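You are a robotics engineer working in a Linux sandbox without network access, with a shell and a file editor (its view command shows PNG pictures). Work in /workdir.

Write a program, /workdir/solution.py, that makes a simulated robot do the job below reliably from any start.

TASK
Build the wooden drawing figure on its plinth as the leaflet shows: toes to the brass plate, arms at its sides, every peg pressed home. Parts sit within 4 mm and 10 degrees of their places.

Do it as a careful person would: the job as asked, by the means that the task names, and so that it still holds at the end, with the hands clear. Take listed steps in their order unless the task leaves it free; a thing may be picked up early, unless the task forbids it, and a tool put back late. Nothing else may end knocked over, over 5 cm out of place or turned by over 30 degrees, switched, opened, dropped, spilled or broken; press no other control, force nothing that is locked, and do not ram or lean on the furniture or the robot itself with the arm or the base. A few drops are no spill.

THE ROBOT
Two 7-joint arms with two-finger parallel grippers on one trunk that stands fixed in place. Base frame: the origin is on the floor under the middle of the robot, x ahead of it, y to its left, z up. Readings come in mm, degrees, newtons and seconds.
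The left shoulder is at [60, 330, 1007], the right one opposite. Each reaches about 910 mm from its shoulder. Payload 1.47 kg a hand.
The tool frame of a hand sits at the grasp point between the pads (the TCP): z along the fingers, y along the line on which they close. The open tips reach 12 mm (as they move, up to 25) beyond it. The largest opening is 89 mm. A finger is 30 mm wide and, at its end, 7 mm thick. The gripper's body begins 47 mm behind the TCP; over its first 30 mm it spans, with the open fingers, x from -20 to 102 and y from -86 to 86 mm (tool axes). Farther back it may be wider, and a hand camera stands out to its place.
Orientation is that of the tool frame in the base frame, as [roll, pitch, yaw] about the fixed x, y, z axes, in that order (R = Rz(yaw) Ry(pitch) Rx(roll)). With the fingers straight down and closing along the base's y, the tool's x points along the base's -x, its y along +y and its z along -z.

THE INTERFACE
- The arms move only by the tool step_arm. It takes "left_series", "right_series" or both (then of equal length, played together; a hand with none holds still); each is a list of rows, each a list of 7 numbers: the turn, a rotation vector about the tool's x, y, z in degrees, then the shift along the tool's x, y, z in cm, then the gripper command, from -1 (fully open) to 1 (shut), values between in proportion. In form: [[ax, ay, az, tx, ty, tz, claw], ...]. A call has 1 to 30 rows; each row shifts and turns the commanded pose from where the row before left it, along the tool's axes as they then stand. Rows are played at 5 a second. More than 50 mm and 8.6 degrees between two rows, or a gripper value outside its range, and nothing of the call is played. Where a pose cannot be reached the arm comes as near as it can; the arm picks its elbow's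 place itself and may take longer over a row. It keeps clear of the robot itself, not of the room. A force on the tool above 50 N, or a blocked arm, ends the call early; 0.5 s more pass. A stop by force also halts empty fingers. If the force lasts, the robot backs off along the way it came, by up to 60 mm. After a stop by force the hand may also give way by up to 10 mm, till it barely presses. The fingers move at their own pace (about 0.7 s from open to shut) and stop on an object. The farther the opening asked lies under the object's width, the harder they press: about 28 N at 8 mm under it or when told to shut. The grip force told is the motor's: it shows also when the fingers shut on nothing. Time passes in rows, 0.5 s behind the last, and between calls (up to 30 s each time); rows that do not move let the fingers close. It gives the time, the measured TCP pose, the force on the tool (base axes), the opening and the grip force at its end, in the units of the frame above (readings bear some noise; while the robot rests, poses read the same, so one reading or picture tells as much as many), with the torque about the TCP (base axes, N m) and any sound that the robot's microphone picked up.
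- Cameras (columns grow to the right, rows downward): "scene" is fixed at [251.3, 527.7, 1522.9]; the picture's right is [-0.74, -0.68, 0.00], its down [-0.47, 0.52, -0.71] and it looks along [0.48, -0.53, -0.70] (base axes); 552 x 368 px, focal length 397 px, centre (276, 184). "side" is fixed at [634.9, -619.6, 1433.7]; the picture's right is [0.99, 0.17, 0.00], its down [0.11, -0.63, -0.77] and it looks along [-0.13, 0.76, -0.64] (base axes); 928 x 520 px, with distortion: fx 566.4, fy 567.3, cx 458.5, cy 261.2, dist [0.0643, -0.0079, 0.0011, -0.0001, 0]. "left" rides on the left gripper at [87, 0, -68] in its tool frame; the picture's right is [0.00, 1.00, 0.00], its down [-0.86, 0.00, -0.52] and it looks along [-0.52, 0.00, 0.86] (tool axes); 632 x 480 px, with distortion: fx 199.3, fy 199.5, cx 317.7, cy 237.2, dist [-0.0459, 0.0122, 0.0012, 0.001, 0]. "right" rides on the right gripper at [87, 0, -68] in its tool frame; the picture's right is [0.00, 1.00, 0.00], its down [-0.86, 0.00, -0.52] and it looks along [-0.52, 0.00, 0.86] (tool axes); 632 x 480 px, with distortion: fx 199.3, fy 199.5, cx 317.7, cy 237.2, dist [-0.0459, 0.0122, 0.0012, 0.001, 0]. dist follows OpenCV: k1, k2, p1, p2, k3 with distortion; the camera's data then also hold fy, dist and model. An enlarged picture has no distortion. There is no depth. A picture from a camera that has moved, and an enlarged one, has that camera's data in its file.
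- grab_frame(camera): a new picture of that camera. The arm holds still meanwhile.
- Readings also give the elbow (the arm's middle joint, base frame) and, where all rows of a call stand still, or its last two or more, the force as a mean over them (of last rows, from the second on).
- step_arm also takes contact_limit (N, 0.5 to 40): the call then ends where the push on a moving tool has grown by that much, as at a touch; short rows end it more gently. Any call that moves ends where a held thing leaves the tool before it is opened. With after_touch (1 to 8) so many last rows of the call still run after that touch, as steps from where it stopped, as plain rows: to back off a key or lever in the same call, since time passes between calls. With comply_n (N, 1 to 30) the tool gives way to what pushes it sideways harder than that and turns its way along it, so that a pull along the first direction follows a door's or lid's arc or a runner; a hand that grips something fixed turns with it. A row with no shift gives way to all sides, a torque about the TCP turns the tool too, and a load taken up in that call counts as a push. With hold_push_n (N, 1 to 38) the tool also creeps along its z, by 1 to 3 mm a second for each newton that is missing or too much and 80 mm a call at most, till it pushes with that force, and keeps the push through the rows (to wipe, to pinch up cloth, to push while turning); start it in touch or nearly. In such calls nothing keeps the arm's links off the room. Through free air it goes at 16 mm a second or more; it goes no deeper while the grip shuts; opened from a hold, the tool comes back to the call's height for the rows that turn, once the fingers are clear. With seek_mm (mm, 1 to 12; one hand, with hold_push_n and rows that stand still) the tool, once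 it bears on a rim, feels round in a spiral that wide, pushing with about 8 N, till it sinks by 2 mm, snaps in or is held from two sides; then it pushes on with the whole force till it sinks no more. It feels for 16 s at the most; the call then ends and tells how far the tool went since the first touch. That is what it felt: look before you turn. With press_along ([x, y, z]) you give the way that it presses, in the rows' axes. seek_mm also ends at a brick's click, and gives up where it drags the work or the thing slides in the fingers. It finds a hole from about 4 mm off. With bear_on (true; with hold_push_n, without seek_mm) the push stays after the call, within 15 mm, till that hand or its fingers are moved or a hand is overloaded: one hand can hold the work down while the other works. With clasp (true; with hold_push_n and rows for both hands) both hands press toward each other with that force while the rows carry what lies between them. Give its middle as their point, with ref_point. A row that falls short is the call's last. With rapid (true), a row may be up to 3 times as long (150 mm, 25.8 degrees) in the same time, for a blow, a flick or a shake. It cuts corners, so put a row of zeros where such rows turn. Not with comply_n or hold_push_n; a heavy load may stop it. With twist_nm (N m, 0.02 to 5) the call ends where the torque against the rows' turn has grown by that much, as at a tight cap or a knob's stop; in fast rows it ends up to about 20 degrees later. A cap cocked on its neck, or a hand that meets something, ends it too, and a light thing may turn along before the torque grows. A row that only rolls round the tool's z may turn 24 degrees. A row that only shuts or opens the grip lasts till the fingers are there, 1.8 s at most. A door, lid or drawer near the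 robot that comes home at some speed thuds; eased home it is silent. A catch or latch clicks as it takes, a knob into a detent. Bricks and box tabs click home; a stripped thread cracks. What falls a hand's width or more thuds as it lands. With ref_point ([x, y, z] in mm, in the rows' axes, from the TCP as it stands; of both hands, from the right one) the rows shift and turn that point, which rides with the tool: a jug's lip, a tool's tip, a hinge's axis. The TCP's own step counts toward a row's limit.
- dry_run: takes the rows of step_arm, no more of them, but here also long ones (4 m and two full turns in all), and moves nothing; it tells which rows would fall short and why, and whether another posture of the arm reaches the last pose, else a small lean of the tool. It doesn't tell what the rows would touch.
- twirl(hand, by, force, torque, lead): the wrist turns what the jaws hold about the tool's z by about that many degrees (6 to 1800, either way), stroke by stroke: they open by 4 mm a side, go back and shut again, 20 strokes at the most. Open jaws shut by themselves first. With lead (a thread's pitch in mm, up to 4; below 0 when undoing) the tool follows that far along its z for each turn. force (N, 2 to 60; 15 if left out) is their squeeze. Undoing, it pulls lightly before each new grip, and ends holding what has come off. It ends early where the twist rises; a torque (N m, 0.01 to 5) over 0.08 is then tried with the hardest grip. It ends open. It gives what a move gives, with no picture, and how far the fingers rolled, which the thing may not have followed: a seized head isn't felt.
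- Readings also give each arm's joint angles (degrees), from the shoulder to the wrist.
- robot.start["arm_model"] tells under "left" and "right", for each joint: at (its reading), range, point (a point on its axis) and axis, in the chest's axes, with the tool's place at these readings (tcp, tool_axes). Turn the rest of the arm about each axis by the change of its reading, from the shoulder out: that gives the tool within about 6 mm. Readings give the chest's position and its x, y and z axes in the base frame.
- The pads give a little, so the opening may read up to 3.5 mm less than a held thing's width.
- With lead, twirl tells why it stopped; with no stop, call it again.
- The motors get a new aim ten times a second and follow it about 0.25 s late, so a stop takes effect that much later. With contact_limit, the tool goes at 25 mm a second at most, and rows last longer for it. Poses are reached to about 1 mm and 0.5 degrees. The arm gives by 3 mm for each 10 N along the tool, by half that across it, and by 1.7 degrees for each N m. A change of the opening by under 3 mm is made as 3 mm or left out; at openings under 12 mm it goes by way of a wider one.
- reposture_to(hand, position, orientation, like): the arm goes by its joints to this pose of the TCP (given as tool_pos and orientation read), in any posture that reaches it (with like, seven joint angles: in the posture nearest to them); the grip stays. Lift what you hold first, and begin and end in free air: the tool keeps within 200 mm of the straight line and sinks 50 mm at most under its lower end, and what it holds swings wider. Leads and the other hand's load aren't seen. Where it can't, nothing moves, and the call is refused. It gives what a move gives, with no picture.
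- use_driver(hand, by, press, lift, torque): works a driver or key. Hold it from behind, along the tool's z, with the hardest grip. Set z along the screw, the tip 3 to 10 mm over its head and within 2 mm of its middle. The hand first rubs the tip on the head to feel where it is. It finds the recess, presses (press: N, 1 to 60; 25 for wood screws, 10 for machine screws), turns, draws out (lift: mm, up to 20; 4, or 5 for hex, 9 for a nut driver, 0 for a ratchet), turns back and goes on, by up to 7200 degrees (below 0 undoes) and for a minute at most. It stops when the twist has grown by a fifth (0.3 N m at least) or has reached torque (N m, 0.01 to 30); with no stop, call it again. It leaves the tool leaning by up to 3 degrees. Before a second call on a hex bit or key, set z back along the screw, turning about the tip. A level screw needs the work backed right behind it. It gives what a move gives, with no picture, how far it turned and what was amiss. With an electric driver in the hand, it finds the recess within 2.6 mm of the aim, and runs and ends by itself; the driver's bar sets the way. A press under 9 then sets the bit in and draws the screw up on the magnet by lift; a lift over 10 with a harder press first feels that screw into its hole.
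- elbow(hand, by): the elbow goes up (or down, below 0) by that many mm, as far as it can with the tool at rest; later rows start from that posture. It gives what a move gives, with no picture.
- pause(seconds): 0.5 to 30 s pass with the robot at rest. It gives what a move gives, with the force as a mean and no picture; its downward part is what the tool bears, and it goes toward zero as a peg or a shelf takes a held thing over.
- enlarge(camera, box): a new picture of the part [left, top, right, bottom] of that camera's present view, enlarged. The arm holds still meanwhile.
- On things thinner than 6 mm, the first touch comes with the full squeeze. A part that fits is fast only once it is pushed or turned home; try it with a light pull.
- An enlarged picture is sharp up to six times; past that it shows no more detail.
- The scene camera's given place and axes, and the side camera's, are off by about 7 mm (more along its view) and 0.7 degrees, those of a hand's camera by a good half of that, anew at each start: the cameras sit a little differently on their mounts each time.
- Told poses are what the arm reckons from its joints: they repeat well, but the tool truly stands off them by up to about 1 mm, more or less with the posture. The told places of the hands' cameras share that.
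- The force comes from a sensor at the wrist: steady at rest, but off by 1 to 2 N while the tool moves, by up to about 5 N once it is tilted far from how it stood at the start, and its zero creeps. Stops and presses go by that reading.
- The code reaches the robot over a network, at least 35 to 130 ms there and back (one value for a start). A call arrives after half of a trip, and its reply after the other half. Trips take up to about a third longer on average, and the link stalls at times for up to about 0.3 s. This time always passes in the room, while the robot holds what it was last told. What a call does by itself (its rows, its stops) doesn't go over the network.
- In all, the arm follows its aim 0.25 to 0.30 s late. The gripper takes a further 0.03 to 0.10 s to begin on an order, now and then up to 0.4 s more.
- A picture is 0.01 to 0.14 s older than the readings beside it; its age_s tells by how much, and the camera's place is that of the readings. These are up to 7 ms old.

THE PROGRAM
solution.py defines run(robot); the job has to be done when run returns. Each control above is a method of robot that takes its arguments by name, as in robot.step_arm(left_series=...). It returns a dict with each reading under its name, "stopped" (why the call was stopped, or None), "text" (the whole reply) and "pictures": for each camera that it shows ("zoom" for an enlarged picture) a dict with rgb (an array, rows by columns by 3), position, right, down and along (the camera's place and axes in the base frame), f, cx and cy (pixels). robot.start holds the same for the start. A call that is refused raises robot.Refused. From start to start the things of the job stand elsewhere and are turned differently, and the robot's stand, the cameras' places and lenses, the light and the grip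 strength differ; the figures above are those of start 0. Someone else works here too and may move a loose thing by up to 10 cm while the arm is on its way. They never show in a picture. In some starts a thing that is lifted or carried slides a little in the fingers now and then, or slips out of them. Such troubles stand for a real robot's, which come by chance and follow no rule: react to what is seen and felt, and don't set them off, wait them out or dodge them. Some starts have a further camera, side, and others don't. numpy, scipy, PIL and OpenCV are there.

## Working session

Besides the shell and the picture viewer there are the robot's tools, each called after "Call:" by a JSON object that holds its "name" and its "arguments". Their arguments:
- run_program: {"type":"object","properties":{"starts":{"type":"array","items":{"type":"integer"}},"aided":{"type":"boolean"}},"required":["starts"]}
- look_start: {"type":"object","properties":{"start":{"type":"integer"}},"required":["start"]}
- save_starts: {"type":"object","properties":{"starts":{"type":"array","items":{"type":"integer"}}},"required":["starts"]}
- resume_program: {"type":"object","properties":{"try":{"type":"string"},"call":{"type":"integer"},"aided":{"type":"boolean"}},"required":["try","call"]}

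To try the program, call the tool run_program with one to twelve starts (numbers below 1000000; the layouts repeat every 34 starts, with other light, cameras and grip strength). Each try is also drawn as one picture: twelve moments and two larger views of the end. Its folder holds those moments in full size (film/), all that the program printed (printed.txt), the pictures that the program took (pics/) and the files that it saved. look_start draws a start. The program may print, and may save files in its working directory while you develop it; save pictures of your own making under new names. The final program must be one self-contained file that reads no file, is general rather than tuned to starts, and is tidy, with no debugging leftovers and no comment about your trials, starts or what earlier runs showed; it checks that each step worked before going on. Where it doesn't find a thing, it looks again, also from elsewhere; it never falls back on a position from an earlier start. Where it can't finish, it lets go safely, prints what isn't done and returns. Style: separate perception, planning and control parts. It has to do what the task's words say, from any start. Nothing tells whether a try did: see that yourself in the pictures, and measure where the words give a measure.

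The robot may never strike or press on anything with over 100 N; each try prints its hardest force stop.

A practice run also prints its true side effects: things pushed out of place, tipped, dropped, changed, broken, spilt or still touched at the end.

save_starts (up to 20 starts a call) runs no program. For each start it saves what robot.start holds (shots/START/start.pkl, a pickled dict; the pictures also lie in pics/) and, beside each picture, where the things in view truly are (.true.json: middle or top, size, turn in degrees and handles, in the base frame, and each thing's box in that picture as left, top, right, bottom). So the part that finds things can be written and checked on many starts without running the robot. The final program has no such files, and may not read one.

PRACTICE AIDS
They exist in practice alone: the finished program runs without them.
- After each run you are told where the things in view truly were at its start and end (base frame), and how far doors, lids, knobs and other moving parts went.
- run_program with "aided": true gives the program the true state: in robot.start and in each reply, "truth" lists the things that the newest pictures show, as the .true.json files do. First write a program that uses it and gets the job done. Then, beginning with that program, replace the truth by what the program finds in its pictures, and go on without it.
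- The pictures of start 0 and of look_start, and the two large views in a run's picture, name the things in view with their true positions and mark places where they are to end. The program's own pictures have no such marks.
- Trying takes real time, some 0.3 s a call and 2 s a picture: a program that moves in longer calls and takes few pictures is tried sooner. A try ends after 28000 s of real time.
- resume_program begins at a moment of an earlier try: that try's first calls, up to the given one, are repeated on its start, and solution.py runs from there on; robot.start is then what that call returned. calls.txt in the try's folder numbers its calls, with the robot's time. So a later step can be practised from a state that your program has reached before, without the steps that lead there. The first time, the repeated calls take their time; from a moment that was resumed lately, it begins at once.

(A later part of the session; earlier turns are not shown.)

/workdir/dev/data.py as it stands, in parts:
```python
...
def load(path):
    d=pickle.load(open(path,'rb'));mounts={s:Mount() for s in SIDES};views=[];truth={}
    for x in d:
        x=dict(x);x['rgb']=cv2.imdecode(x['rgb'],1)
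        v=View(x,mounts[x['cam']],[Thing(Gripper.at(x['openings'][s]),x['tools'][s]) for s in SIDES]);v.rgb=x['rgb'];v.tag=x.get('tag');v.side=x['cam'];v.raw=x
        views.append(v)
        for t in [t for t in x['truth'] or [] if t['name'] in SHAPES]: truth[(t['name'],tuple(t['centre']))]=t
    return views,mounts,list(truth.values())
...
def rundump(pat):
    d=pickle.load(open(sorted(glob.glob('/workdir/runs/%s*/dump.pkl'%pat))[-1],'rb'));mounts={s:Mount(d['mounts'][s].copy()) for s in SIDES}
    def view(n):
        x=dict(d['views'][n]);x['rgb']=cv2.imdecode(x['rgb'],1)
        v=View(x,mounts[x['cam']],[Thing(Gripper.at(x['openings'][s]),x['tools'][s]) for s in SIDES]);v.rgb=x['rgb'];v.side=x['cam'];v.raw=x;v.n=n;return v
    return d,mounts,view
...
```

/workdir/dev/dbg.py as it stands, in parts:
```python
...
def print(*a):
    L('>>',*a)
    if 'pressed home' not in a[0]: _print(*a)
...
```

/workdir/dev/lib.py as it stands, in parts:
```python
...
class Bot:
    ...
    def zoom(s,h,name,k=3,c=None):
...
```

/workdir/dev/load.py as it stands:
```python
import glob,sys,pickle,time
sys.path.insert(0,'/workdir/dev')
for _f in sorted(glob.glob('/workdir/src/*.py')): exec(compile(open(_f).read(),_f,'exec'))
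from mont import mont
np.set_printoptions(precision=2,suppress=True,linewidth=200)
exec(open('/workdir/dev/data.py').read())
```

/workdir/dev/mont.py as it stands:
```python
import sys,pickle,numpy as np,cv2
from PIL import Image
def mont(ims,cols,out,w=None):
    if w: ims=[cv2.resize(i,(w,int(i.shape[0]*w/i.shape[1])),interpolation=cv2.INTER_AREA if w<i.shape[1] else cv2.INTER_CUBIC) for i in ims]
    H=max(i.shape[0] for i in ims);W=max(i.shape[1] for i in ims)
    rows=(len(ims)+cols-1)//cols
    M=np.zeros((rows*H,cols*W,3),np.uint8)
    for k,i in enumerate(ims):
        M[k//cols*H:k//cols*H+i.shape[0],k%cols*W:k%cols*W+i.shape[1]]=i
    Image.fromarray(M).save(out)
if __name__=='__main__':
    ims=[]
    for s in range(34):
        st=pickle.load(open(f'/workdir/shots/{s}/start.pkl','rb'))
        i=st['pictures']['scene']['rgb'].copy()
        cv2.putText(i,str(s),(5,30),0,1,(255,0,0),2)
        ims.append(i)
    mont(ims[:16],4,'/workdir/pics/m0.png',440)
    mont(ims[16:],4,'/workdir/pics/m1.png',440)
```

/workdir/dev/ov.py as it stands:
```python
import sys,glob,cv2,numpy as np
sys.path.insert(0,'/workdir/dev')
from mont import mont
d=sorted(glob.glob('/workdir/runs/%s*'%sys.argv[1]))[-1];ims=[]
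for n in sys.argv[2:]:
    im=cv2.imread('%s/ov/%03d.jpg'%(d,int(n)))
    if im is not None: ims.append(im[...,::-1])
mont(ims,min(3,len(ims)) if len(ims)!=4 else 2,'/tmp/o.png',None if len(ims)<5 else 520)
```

```bash
cd /workdir; cut -c1-190 runs/026_start14/log.txt | grep -v "held\|placing\|creep.*\] $\|recheck\|shut\|snap $\|pressed home"
```

```text
  54 surveyed cpu 9 missing [] plinth [609.7 -38.1] -165.3 leaflet [833. 180.] -90
  54 STATE state_0053.pkl 53.5 right foot
  54 PLAN foot lean 1 [551. 228. 764.] left direct cost 2.70 w 16.10 open 32.10 tilt 15 cpu 1
  95 watch [(-74, 64, 160), (120, 15, 222)]
  95 figure [-0.6 -0.1 -0.1] [0. 0. 0.] ['0.78', '0.75'] dev [-0.6 -0.1 -0.1] [0. 0. 0.] v [12, 13] cam [-2.6 -1.1 -0.8]
  97 figure [-0.2 -0.   0.2] [0. 0. 0.] ['0.76', '0.76'] dev [-0.2 -0.   0.2] [0. 0. 0.] v [14, 15] cam [-2.5 -0.8 -0.9]
 108 press True 4.1:3 4.0:5 3.9:9 3.9:12 3.6:16 2.3:18* 2.3:1 lat 1.5 off [-0.1 -0. ]
 110 check right foot dz 0.0 v 16 0.68 cam [-2.6 -0.7 -0.9]
 110 STATE state_0110.pkl 110.2 left foot
 110 PLAN foot lean 1 [546. 148. 764.] left direct cost 4.14 w 16.10 open 32.10 tilt 45 cpu 0
 136    REFUSED reposture_to it found no way there; nothing moved left [  19.6   31.5   11.3  105.8   69.5   28.2 -108.3] [ 30.5   4.5  11.4 120.7 119.8 -30.4 -95.1] [ -7.1 -52.8  -3.7 142.2
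 153 watch [(-80, 85, 166), (-180, 15, 223)]
 153 figure [0.  0.5 0.8] [ 0.7  0.6 -1.5] ['0.65', '0.70', '0.81'] dev [-0.1 -0.1  0.1] [-0.2 -0.3 -1.5] v [19, 20] cam [-1.5 -0.5 -1.7]
 155 figure [-0.3  0.3  0.5] [0.1 0.  0.3] ['0.70', '0.74', '0.77'] dev [-0.3 -0.1  0.1] [-0.1 -0.3 -1.4] v [21, 22] cam [-1.1 -0.5 -1.7]
 165 press True 4.1:3 4.1:6 4.0:11 3.9:14 3.2:16* 3.2:1 lat 1.5 off [-0.6 -0.1]
 167 check left foot dz -0.0 v 23 0.68 cam [-1.2 -0.6 -1.8]
 167 STATE state_0166.pkl 166.9 right shin
 167 PLAN shin lean 0 [610. 224. 785.] left direct cost 1.58 w 19.60 open 35.60 tilt 15 cpu 5
 200 watch [(-44, 69, 174), (140, 28, 226)]
 200 figure [-0.1 -0.8 -1.4] [ 0.1 -0.5  1.2] ['0.73', '0.79', '0.81'] dev [ 0.1 -1.1 -0.2] [-0.1 -0.3  0.3] v [26, 27] cam [-1.1  1.1 -1. ]
 202 figure [-0.1  0.1 -0.2] [-0.1 -0.1 -0.3] ['0.73', '0.78', '0.80'] dev [-0.1 -0.8  0. ] [-0.2 -0.4 -0.1] v [28, 29] cam [-1.3  1.1 -1. ]
 211 press True 5.2:3 5.1:8 4.9:12 3.9:17* 3.9:2 lat 1.8 off [-0.  -0.4]
 213 check right shin dz 0.7 v 30 0.79 cam [-1.3  1.1 -0.8]
 213 STATE state_0213.pkl 213.3 left shin
 213 PLAN shin lean 1 [660. 140. 785.] left direct cost 1.73 w 19.60 open 35.60 tilt 15 cpu 2
 255 watch [(179, 46, 158), (-80, 14, 293)]
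 255 figure [-0.3 -0.1 -0.3] [-0.5 -0.4 -0.1] ['0.71', '0.78', '0.79'] dev [-0.3  0.2  0.5] [ 0.2  0.2 -0. ] v [33, 34] cam [ 0.9 -0.6 -0.7]
 258 figure [-0.2  0.5 -0.1] [-0.1 -0.   0. ] ['0.66', '0.79', '0.81'] dev [-0.3  0.3  0.5] [0.1 0.1 0. ] v [35, 36] cam [ 0.9 -0.7 -0.1]
 262 creep left [0.1 0.8 3.7] F [-0.1  0.2 -0.3] STOP
 265 press False 0.6:-0 -0.6:0 -0.6:-0 lat 0.5 off [0.3 0.7]
 274 press True 5.4:-0 4.3:0 4.2:2 4.1:7 4.0:11 3.9:15 2.9:18* 2.9:1 lat 1.3 off [-0.4  0.4]
 276 check left shin dz -0.0 v 37 0.82 cam [ 0.9 -0.4 -0.2]
 276 STATE state_0276.pkl 276.1 right thigh
 276 PLAN thigh lean 0 [605. 144. 786.] left direct cost 1.49 w 26.20 open 42.20 tilt 30 cpu 4
 315 watch [(-30, 79, 181), (160, 16, 173)]
 315 figure [ 0.8 -0.5 -0.1] [ 0.2  0.6 -0. ] ['0.57', '0.66', '0.80'] dev [ 0.  -0.2  0.3] [0.4 0.6 0. ] v [40, 41] cam [-1.2  0.6 -0.1]
 318 figure [-0.   0.2  0. ] [0. 0. 0.] ['0.56', '0.67', '0.76'] dev [ 0.  -0.   0.2] [0.4 0.6 0. ] v [42, 43] cam [-1.2  0.4 -0.1]
 320 figure [ 0.2 -0.3  0.1] [ 0.1  0.2 -0. ] ['0.56', '0.66', '0.77'] dev [ 0.  -0.2  0.2] [0.5 0.9 0. ] v [44, 45] cam [-1.1  0.3  0.5]
 321 figure [-0.   0.1  0.1] [0. 0. 0.] ['0.56', '0.66', '0.74'] dev [-0.  -0.2  0.1] [0.5 0.9 0. ] v [46, 47] cam [-1.1  0.3  0.4]
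 326 creep left [-0.7  1.   7.7] F [0.  0.1 0.3] STOP
 330 press False 5.4:3 5.4:6 5.4:10 5.5:1 lat 1.1 off [-0.3  0.9]
 340 watch [(-32, 82, 181), (160, 16, 182), (-120, 14, 222)]
 341 figure [0.3 0.2 0.3] [-1.8 -0.5 -0. ] ['0.26', '0.74', '0.73'] dev [0.2 0.  0.4] [-1.3  0.3  0. ] v [48, 49] cam [-0.7 -0.7 -0.4]
 341 >> thigh: the figure is not where it was seen
 343 LAY
 432   match thigh 0.81 [592. 349. 752.] [592. 347. 751.] lean 86 [58, 59]
 432 surveyed cpu 11 missing [] plinth [609.8 -38.1] -165.3 leaflet [833. 180.] -90
 432 STATE state_0431.pkl 431.8 right thigh
 432 PLAN thigh lean 0 [665. 221. 786.] left direct cost 1.63 w 26.20 open 42.20 tilt 30 cpu 3
 470 watch [(120, 37, 148), (-120, 43, 178)]
 470 figure [-1.1  1.3 -0.3] [ 0. -0.  0.] ['0.82', '0.83', '0.81'] dev [-0.   0.   1.1] [-0.  -0.2 -0. ] v [62, 63] cam [-0.6  0.2  0.3]
 473 figure [ 0.3 -0.2 -0.3] [0.1 0.1 0.1] ['0.81', '0.81', '0.79'] dev [ 0.  -0.2  1. ] [ 0.  -0.1 -0. ] v [64, 65] cam [-0.5  0.4 -0.2]
 485 press True 4.6:2 4.5:5 4.4:8 4.4:13 4.2:16 3.3:18* 3.4:1 lat 0.6 off [-0.1  0.2]
 487 check right thigh dz -0.4 v 66 0.75 cam [-0.6  0.3  0.1]
 487 STATE state_0487.pkl 487.1 left thigh
 487 PLAN thigh lean 86 [592. 347. 751.] left direct cost 3.07 w 26.20 open 42.20 tilt 11 cpu 1
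 527 watch [(179, -2, 107), (-80, 15, 223)]
 527 figure [-1.1 -1.1 -0.1] [ 0.5 -0.3  0.3] ['0.85', '0.78', '0.75'] dev [-0.  -0.4  0.3] [ 0.1 -0.2 -0. ] v [69, 70] cam [ 1.2 -2.2 -0.5]
 529 figure [-0.3 -0.  -0. ] [-0.2  0.   0.3] ['0.85', '0.78', '0.78'] dev [ 0.  -0.5  0.2] [-0.1 -0.2  0. ] v [71, 72] cam [ 1.4 -2.3 -0.5]
 540 press True 4.0:2 3.9:7 3.8:12 2.9:15 2.0:18* 2.0:1 lat 0.8 off [ 0.3 -0.3]
 542 check left thigh dz 0.1 v 73 0.77 cam [ 1.4 -2.2 -0.4]
 542 STATE state_0542.pkl 542.4 pelvis
 542 PLAN pelvis lean 0 [ 626. -173.  770.] right direct cost 8.18 w 55.40 open 62.40 tilt 15 cpu 1
 579 watch [(106, 41, 137), (160, 15, 223)]
 579 figure [ 2.8 -1.3  2.4] [ 0.8 -0.2 -0.7] ['0.69', '0.74', '0.86'] dev [0.  0.3 1.1] [ 0.3 -0.1 -0. ] v [76, 77] cam [ 2.1 -0.2  1.1]
 581 figure [0.  0.3 0.2] [-0.  -0.1 -0. ] ['0.66', '0.70', '0.83'] dev [-0.2  0.   0.6] [ 0.3 -0.2 -0. ] v [78, 79] cam [ 2.  -0.5  1.2]
 593 press False 3.4:2 3.3:6 3.1:9 3.0:13 3.0:17 3.0:20 -1.6:19 -1.9:1 lat 1.1 off [-0.1 -0.5]
 594 pull 0.8 [-0.1  0.3  0.3]
 595 pull 2.1 [0.1 0.4 0.3]
 596 pull 2.8 [0.2 0.3 0.1]
 597 pull 2.7 [0.1 0.3 0.2]
 598 pull 3.8 [0.1 0.3 0.2]
 602 check pelvis dz 0.1 v 80 0.86 cam [ 2.  -0.4  1.4]
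 602 STATE state_0601.pkl 601.5 waist ball
 602 PLAN waist ball lean 0 [ 566. -162.  763.] right direct cost 2.15 w 28.10 open 44.10 tilt 0 cpu 1
 636 watch [(-48, 55, 147), (140, 43, 179)]
 636 figure [-1.5  2.2 -0.8] [-0.2  0.4 -0.8] ['0.52', '0.66', '0.87'] dev [-1.1  0.4  0.2] [-0.3 -0.2 -0.7] v [83, 84] cam [-0.5  0.7 -1.2]
 638 figure [ 0.   0.  -0.1] [-0.   0.  -0.1] ['0.57', '0.69', '0.83'] dev [-1.   0.2  0.2] [-0.3 -0.2 -0.4] v [85, 86] cam [-0.5  0.8 -1.1]
 648 press True 4.5:5 4.4:9 4.3:12 4.2:15 3.1:17* 3.3:1 lat 0.6 off [-0.2 -0.1]
 649 pull 0.0 [0.3 0.1 0.5]
 650 pull 0.7 [ 0.3  0.2 -0.4]
 651 pull 1.7 [ 0.1  0.1 -0.4]
 652 pull 2.8 [ 0.3 -0.1 -0.3]
 653 pull 3.6 [ 0.3  0.  -0.3]
 657 check waist ball dz -0.4 v 87 0.68 cam [-0.9  0.5 -0.5]
 657 STATE state_0656.pkl 656.6 chest
 657 PLAN chest lean 1 [ 632. -258.  784.] right direct cost 1.45 w 33.50 open 49.50 tilt 14 cpu 0
 696 watch [(15, 69, 179), (-160, 29, 176)]
 696 figure [-0.8 -1.5 -0.3] [-0.6 -0.   0.5] ['0.71', '0.75', '0.81'] dev [-1.  -0.6 -0.1] [-0.5  0.1  0. ] v [90, 91] cam [-0.   0.8 -0. ]
 698 figure [-0.1 -0.   0.2] [0.1 0.2 0.1] ['0.71', '0.73', '0.80'] dev [-0.7 -0.4  0.4] [-0.5  0.3 -0. ] v [92, 93] cam [ 0.2  0.8 -0.1]
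 710 press True 4.8:3 4.7:8 4.6:12 4.5:15 4.4:18 3.4:20* 3.5:1 lat 0.4 off [-0.6 -0.5]
 712 check chest dz -0.1 v 94 0.80 cam [-0.1  0.4  0.1]
 712 STATE state_0712.pkl 712.0 neck
 712 PLAN neck lean 0 [ 570. -217.  761.] right direct cost 3.84 w 14.80 open 30.80 tilt 0 cpu 1
 746 watch [(168, 50, 154), (60, 16, 172)]
 746 figure [ 1.8 -0.3  0.3] [ 0.1  0.1 -0.9] ['0.46', '0.85', '0.52'] dev [0.4 0.2 0.4] [-0.   0.   0.2] v [97, 98] cam [-0.3 -1.5 -0.6]
 748 figure [ 0.1  0.1 -0.1] [0.1 0.  0.1] ['0.44', '0.83', '0.51'] dev [-0.8  0.1  0.2] [0.  0.  0.4] v [99, 100] cam [-0.3 -1.6 -0.5]
 761 press False 5.1:2 5.1:6 5.1:10 4.9:15 3.8:18 2.2:20 0.9:22 1.1:1 lat 0.6 off [ 0.5 -0. ]
 763 >> neck: it does not stand in its place
 818 surveyed cpu 10 missing ['neck'] plinth [609.7 -38.1] -165.3 leaflet [834. 180.] -90
 818 STATE state_0817.pkl 817.6 neck
 818 >> neck: it was not found
 885 surveyed cpu 9 missing ['neck'] plinth [609.5 -38.1] -165.4 leaflet [834. 180.] -90
 885 STATE state_0884.pkl 884.6 neck
 885 >> neck: it was not found
 936 surveyed cpu 10 missing ['neck'] plinth [609.6 -38.1] -165.4 leaflet [833. 180.] -91
 936 STATE state_0936.pkl 936.5 neck
 936 >> neck: it was not found
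 950 >> Not done: neck, left arm, right arm, head.
 950 real 706 cpu 137
```

```bash
cd /workdir; ls runs/026_start14/film runs/026_start14/pics | head -30; python3 - <<'EOF'
exec(open('/workdir/dev/load.py').read())
d,mounts,view=rundump('026')
mont([view(n).rgb for n in (80,79,100,101)],2,'/tmp/o.png',None)
print([ (t['name'],t['centre'],t['size'],t['foot_top_z']) for t in d['views'][80]['truth']])
EOF
```

```text
runs/026_start14/film:
00_0s.png
01_39s.png
02_82s.png
03_106s.png
04_152s.png
05_219s.png
06_311s.png
07_431s.png
08_593s.png
09_695s.png
10_813s.png
11_950s.png

runs/026_start14/pics:
000_left.json
000_left.png
000_right.json
000_right.png
000_scene.json
000_scene.png
000_side.json
000_side.png
008_zoom.json
008_zoom.png
013_zoom.json
013_zoom.png
016_zoom.json
016_zoom.png
021_zoom.json
[('figure plinth', [609.0, -38.0, 749.0], [122.0, 102.0, 18.0], [740.0, 758.0]), ('wooden pelvis', [609.0, -38.0, 923.0], [55.0, 35.0, 42.0], [902.0, 944.0]), ('wooden arm', [691.0, -178.0, 840.0], [36.0, 19.0, 147.0], [767.0, 914.0]), ('wooden arm', [696.0, -237.0, 840.0], [36.0, 19.0, 147.0], [767.0, 914.0]), ('wooden foot', [622.0, -24.0, 765.0], [18.0, 38.0, 30.0], [750.0, 780.0]), ('wooden shin', [625.0, -34.0, 808.0], [20.0, 20.0, 72.0], [772.0, 844.0]), ('wooden thigh', [625.0, -34.0, 873.0], [26.0, 26.0, 74.0], [836.0, 910.0]), ('wooden foot', [591.0, -32.0, 765.0], [18.0, 38.0, 30.0], [750.0, 780.0]), ('wooden shin', [594.0, -42.0, 808.0], [20.0, 20.0, 72.0], [772.0, 844.0]), ('wooden thigh', [594.0, -42.0, 873.0], [26.0, 26.0, 74.0], [836.0, 910.0]), ('waist ball', [566.0, -162.0, 763.0], [28.0, 28.0, 28.0], [749.0, 777.0]), ('wooden chest piece', [631.0, -257.0, 784.0], [55.0, 33.0, 54.0], [757.0, 811.0]), ('wooden neck', [570.0, -217.0, 760.0], [15.0, 15.0, 23.0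], [749.0, 772.0]), ('wooden head', [574.0, -271.0, 771.0], [28.0, 28.0, 45.0], [749.0, 794.0]), ('trunk board', [628.0, -212.0, 821.0], [170.0, 170.0, 163.0], [740.0, 903.0]), ('leg board', [607.0, 184.0, 748.0], [170.0, 170.0, 17.0], [740.0, 757.0])]
```

View /tmp/o.png

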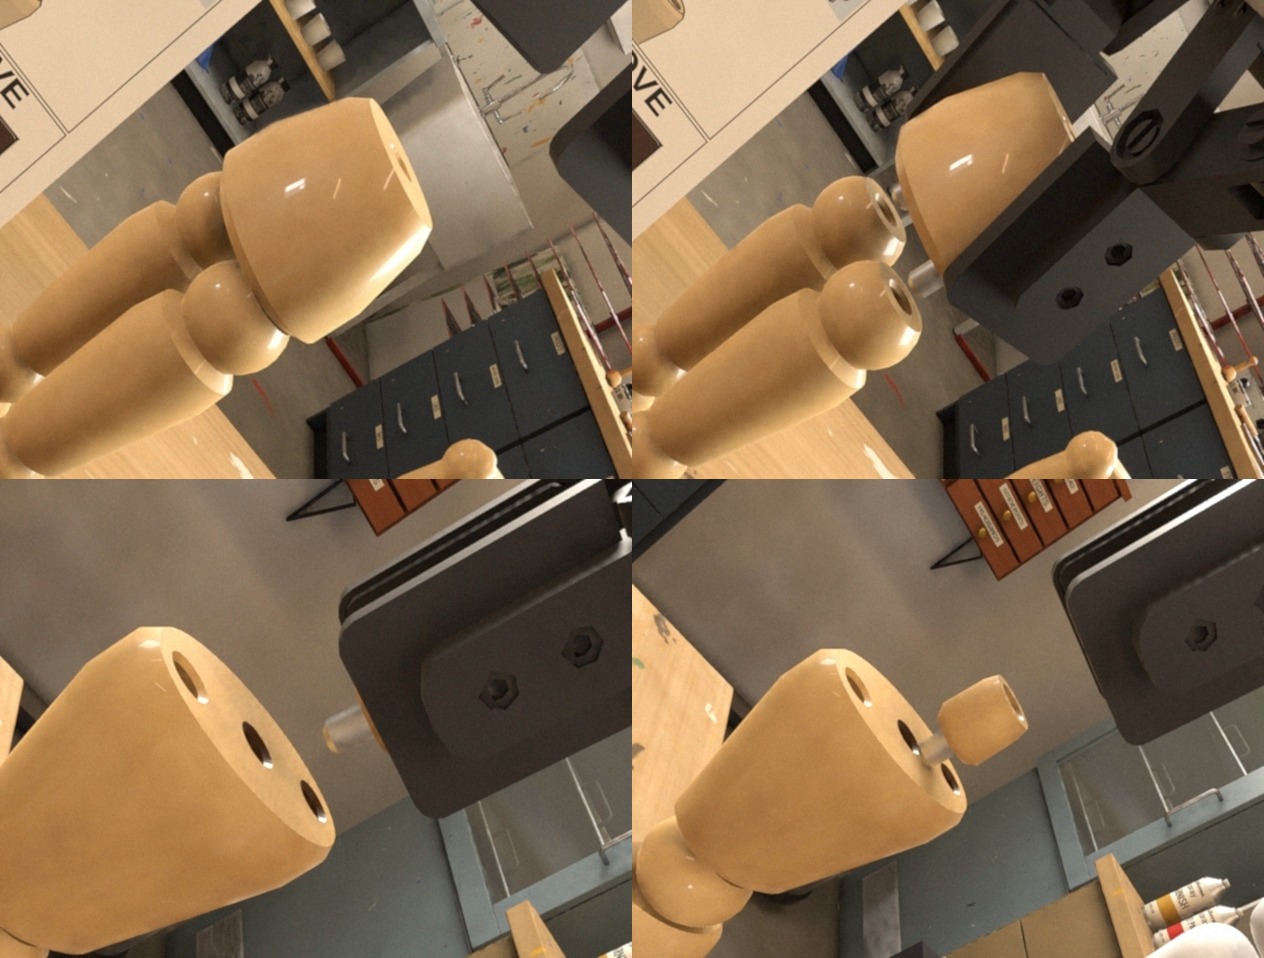

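```bash
cd /workdir; grep -n "neck" runs/026_start14/log.txt | cut -c1-150 | head -8; python3 dev/ov.py 026 95 96 97 98 47 48; ls runs | head -12; ls runs/001*/pics | head -20; ls pics | head
```

```text
217: 712 STATE state_0712.pkl 712.0 neck
218: 712 PLAN neck lean 0 [ 570. -217.  761.] right direct cost 3.84 w 14.80 open 30.80 tilt 0 cpu 1
219: 723 recheck neck 0.92 [ 0.2 -0.5  0. ] [ 0.2 -0.2  0.1] v 95
222: 732 held neck 0.77 [-5.4  0.8  4.5] [2.7 3.9 0.4] v [96]
226: 746 held neck 0.77 [-1.9  0.2  0.1] [0.3 0.2 0.1] v [97]
229: 748 held neck 0.71 [ 0.3 -0.1  0.1] [-0.1  0.3  0.1] v [99]
233: 763 >> neck: it does not stand in its place
234: 818 surveyed cpu 10 missing ['neck'] plinth [609.7 -38.1] -165.3 leaflet [834. 180.] -90
003_start0
004_start11
005_start11
006_start14
007_start14
008_start14
009_start14
010_start48
011_start14
012_start48
013_start48
014_start48
a.png
b.png
m0.png
m1.png
t.pngls: cannot access 'runs/001*/pics': No such file or directory
```

View /tmp/o.png

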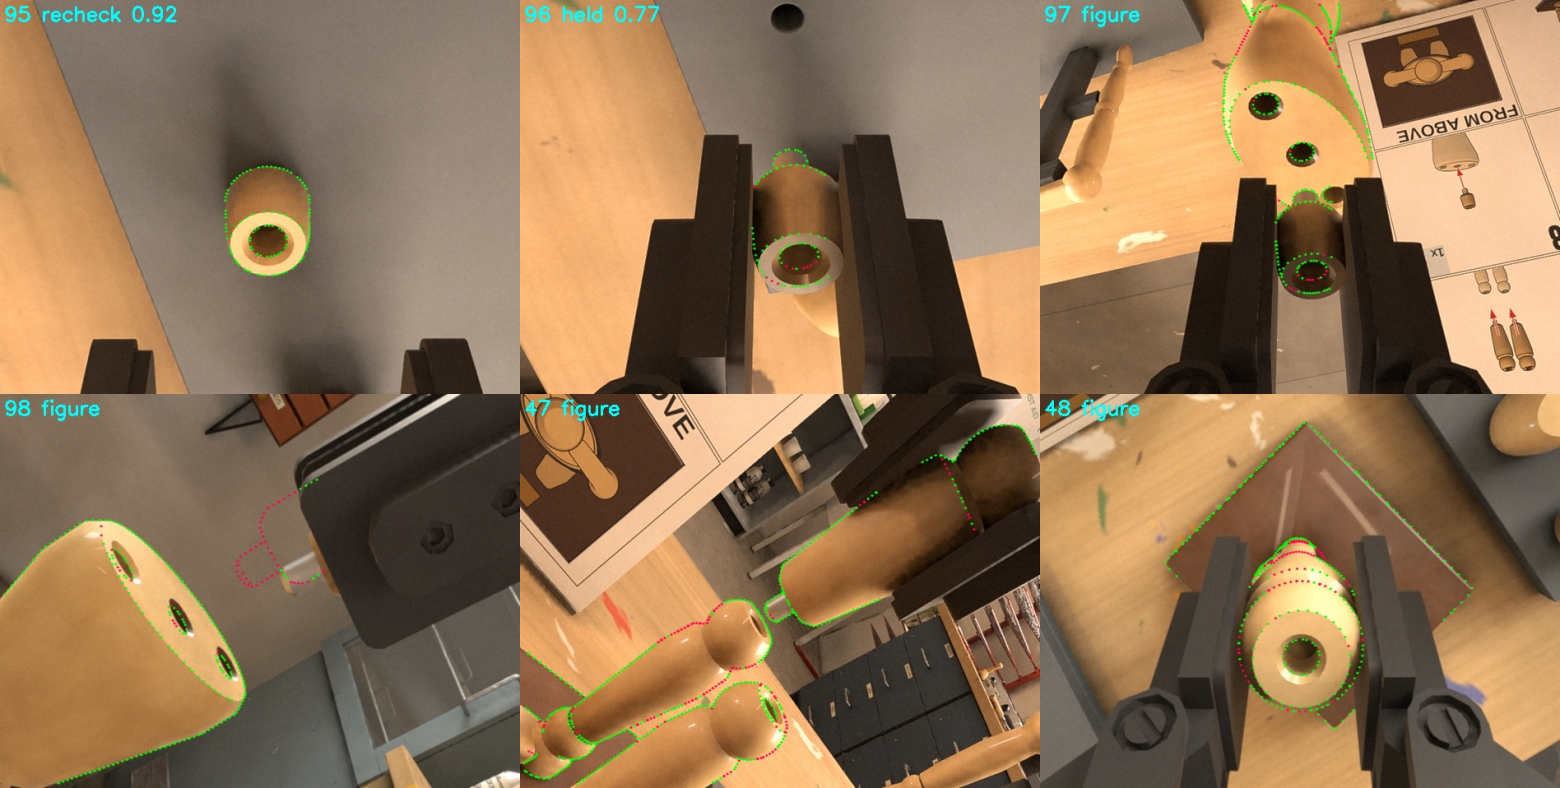

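```bash
cd /workdir; python3 - <<'EOF'
exec(open('/workdir/dev/load.py').read())
import json
best=[]
for j in glob.glob('/workdir/runs/00[3-9]*/pics/*zoom.json')+glob.glob('/workdir/runs/01[0-3]*/pics/*zoom.json'):
    im=cv2.imread(j[:-4]+'png')
    if im is None: continue
    g=im.min(2);best.append(((g>150).mean()*cv2.Laplacian(g,cv2.CV_32F).std(),j))
best.sort(reverse=True);print(best[:4])
mont([cv2.imread(j[:-4]+'png')[...,::-1] for _,j in best[:2]],2,'/tmp/o.png',None)
EOF
```

```text
[(np.float64(5.991800168002812), '/workdir/runs/007_start14/pics/153_zoom.json'), (np.float64(4.874477349755086), '/workdir/runs/006_start14/pics/088_zoom.json'), (np.float64(4.450261422057461), '/workdir/runs/006_start14/pics/057_zoom.json'), (np.float64(4.173761136568184), '/workdir/runs/006_start14/pics/025_zoom.json')]
```

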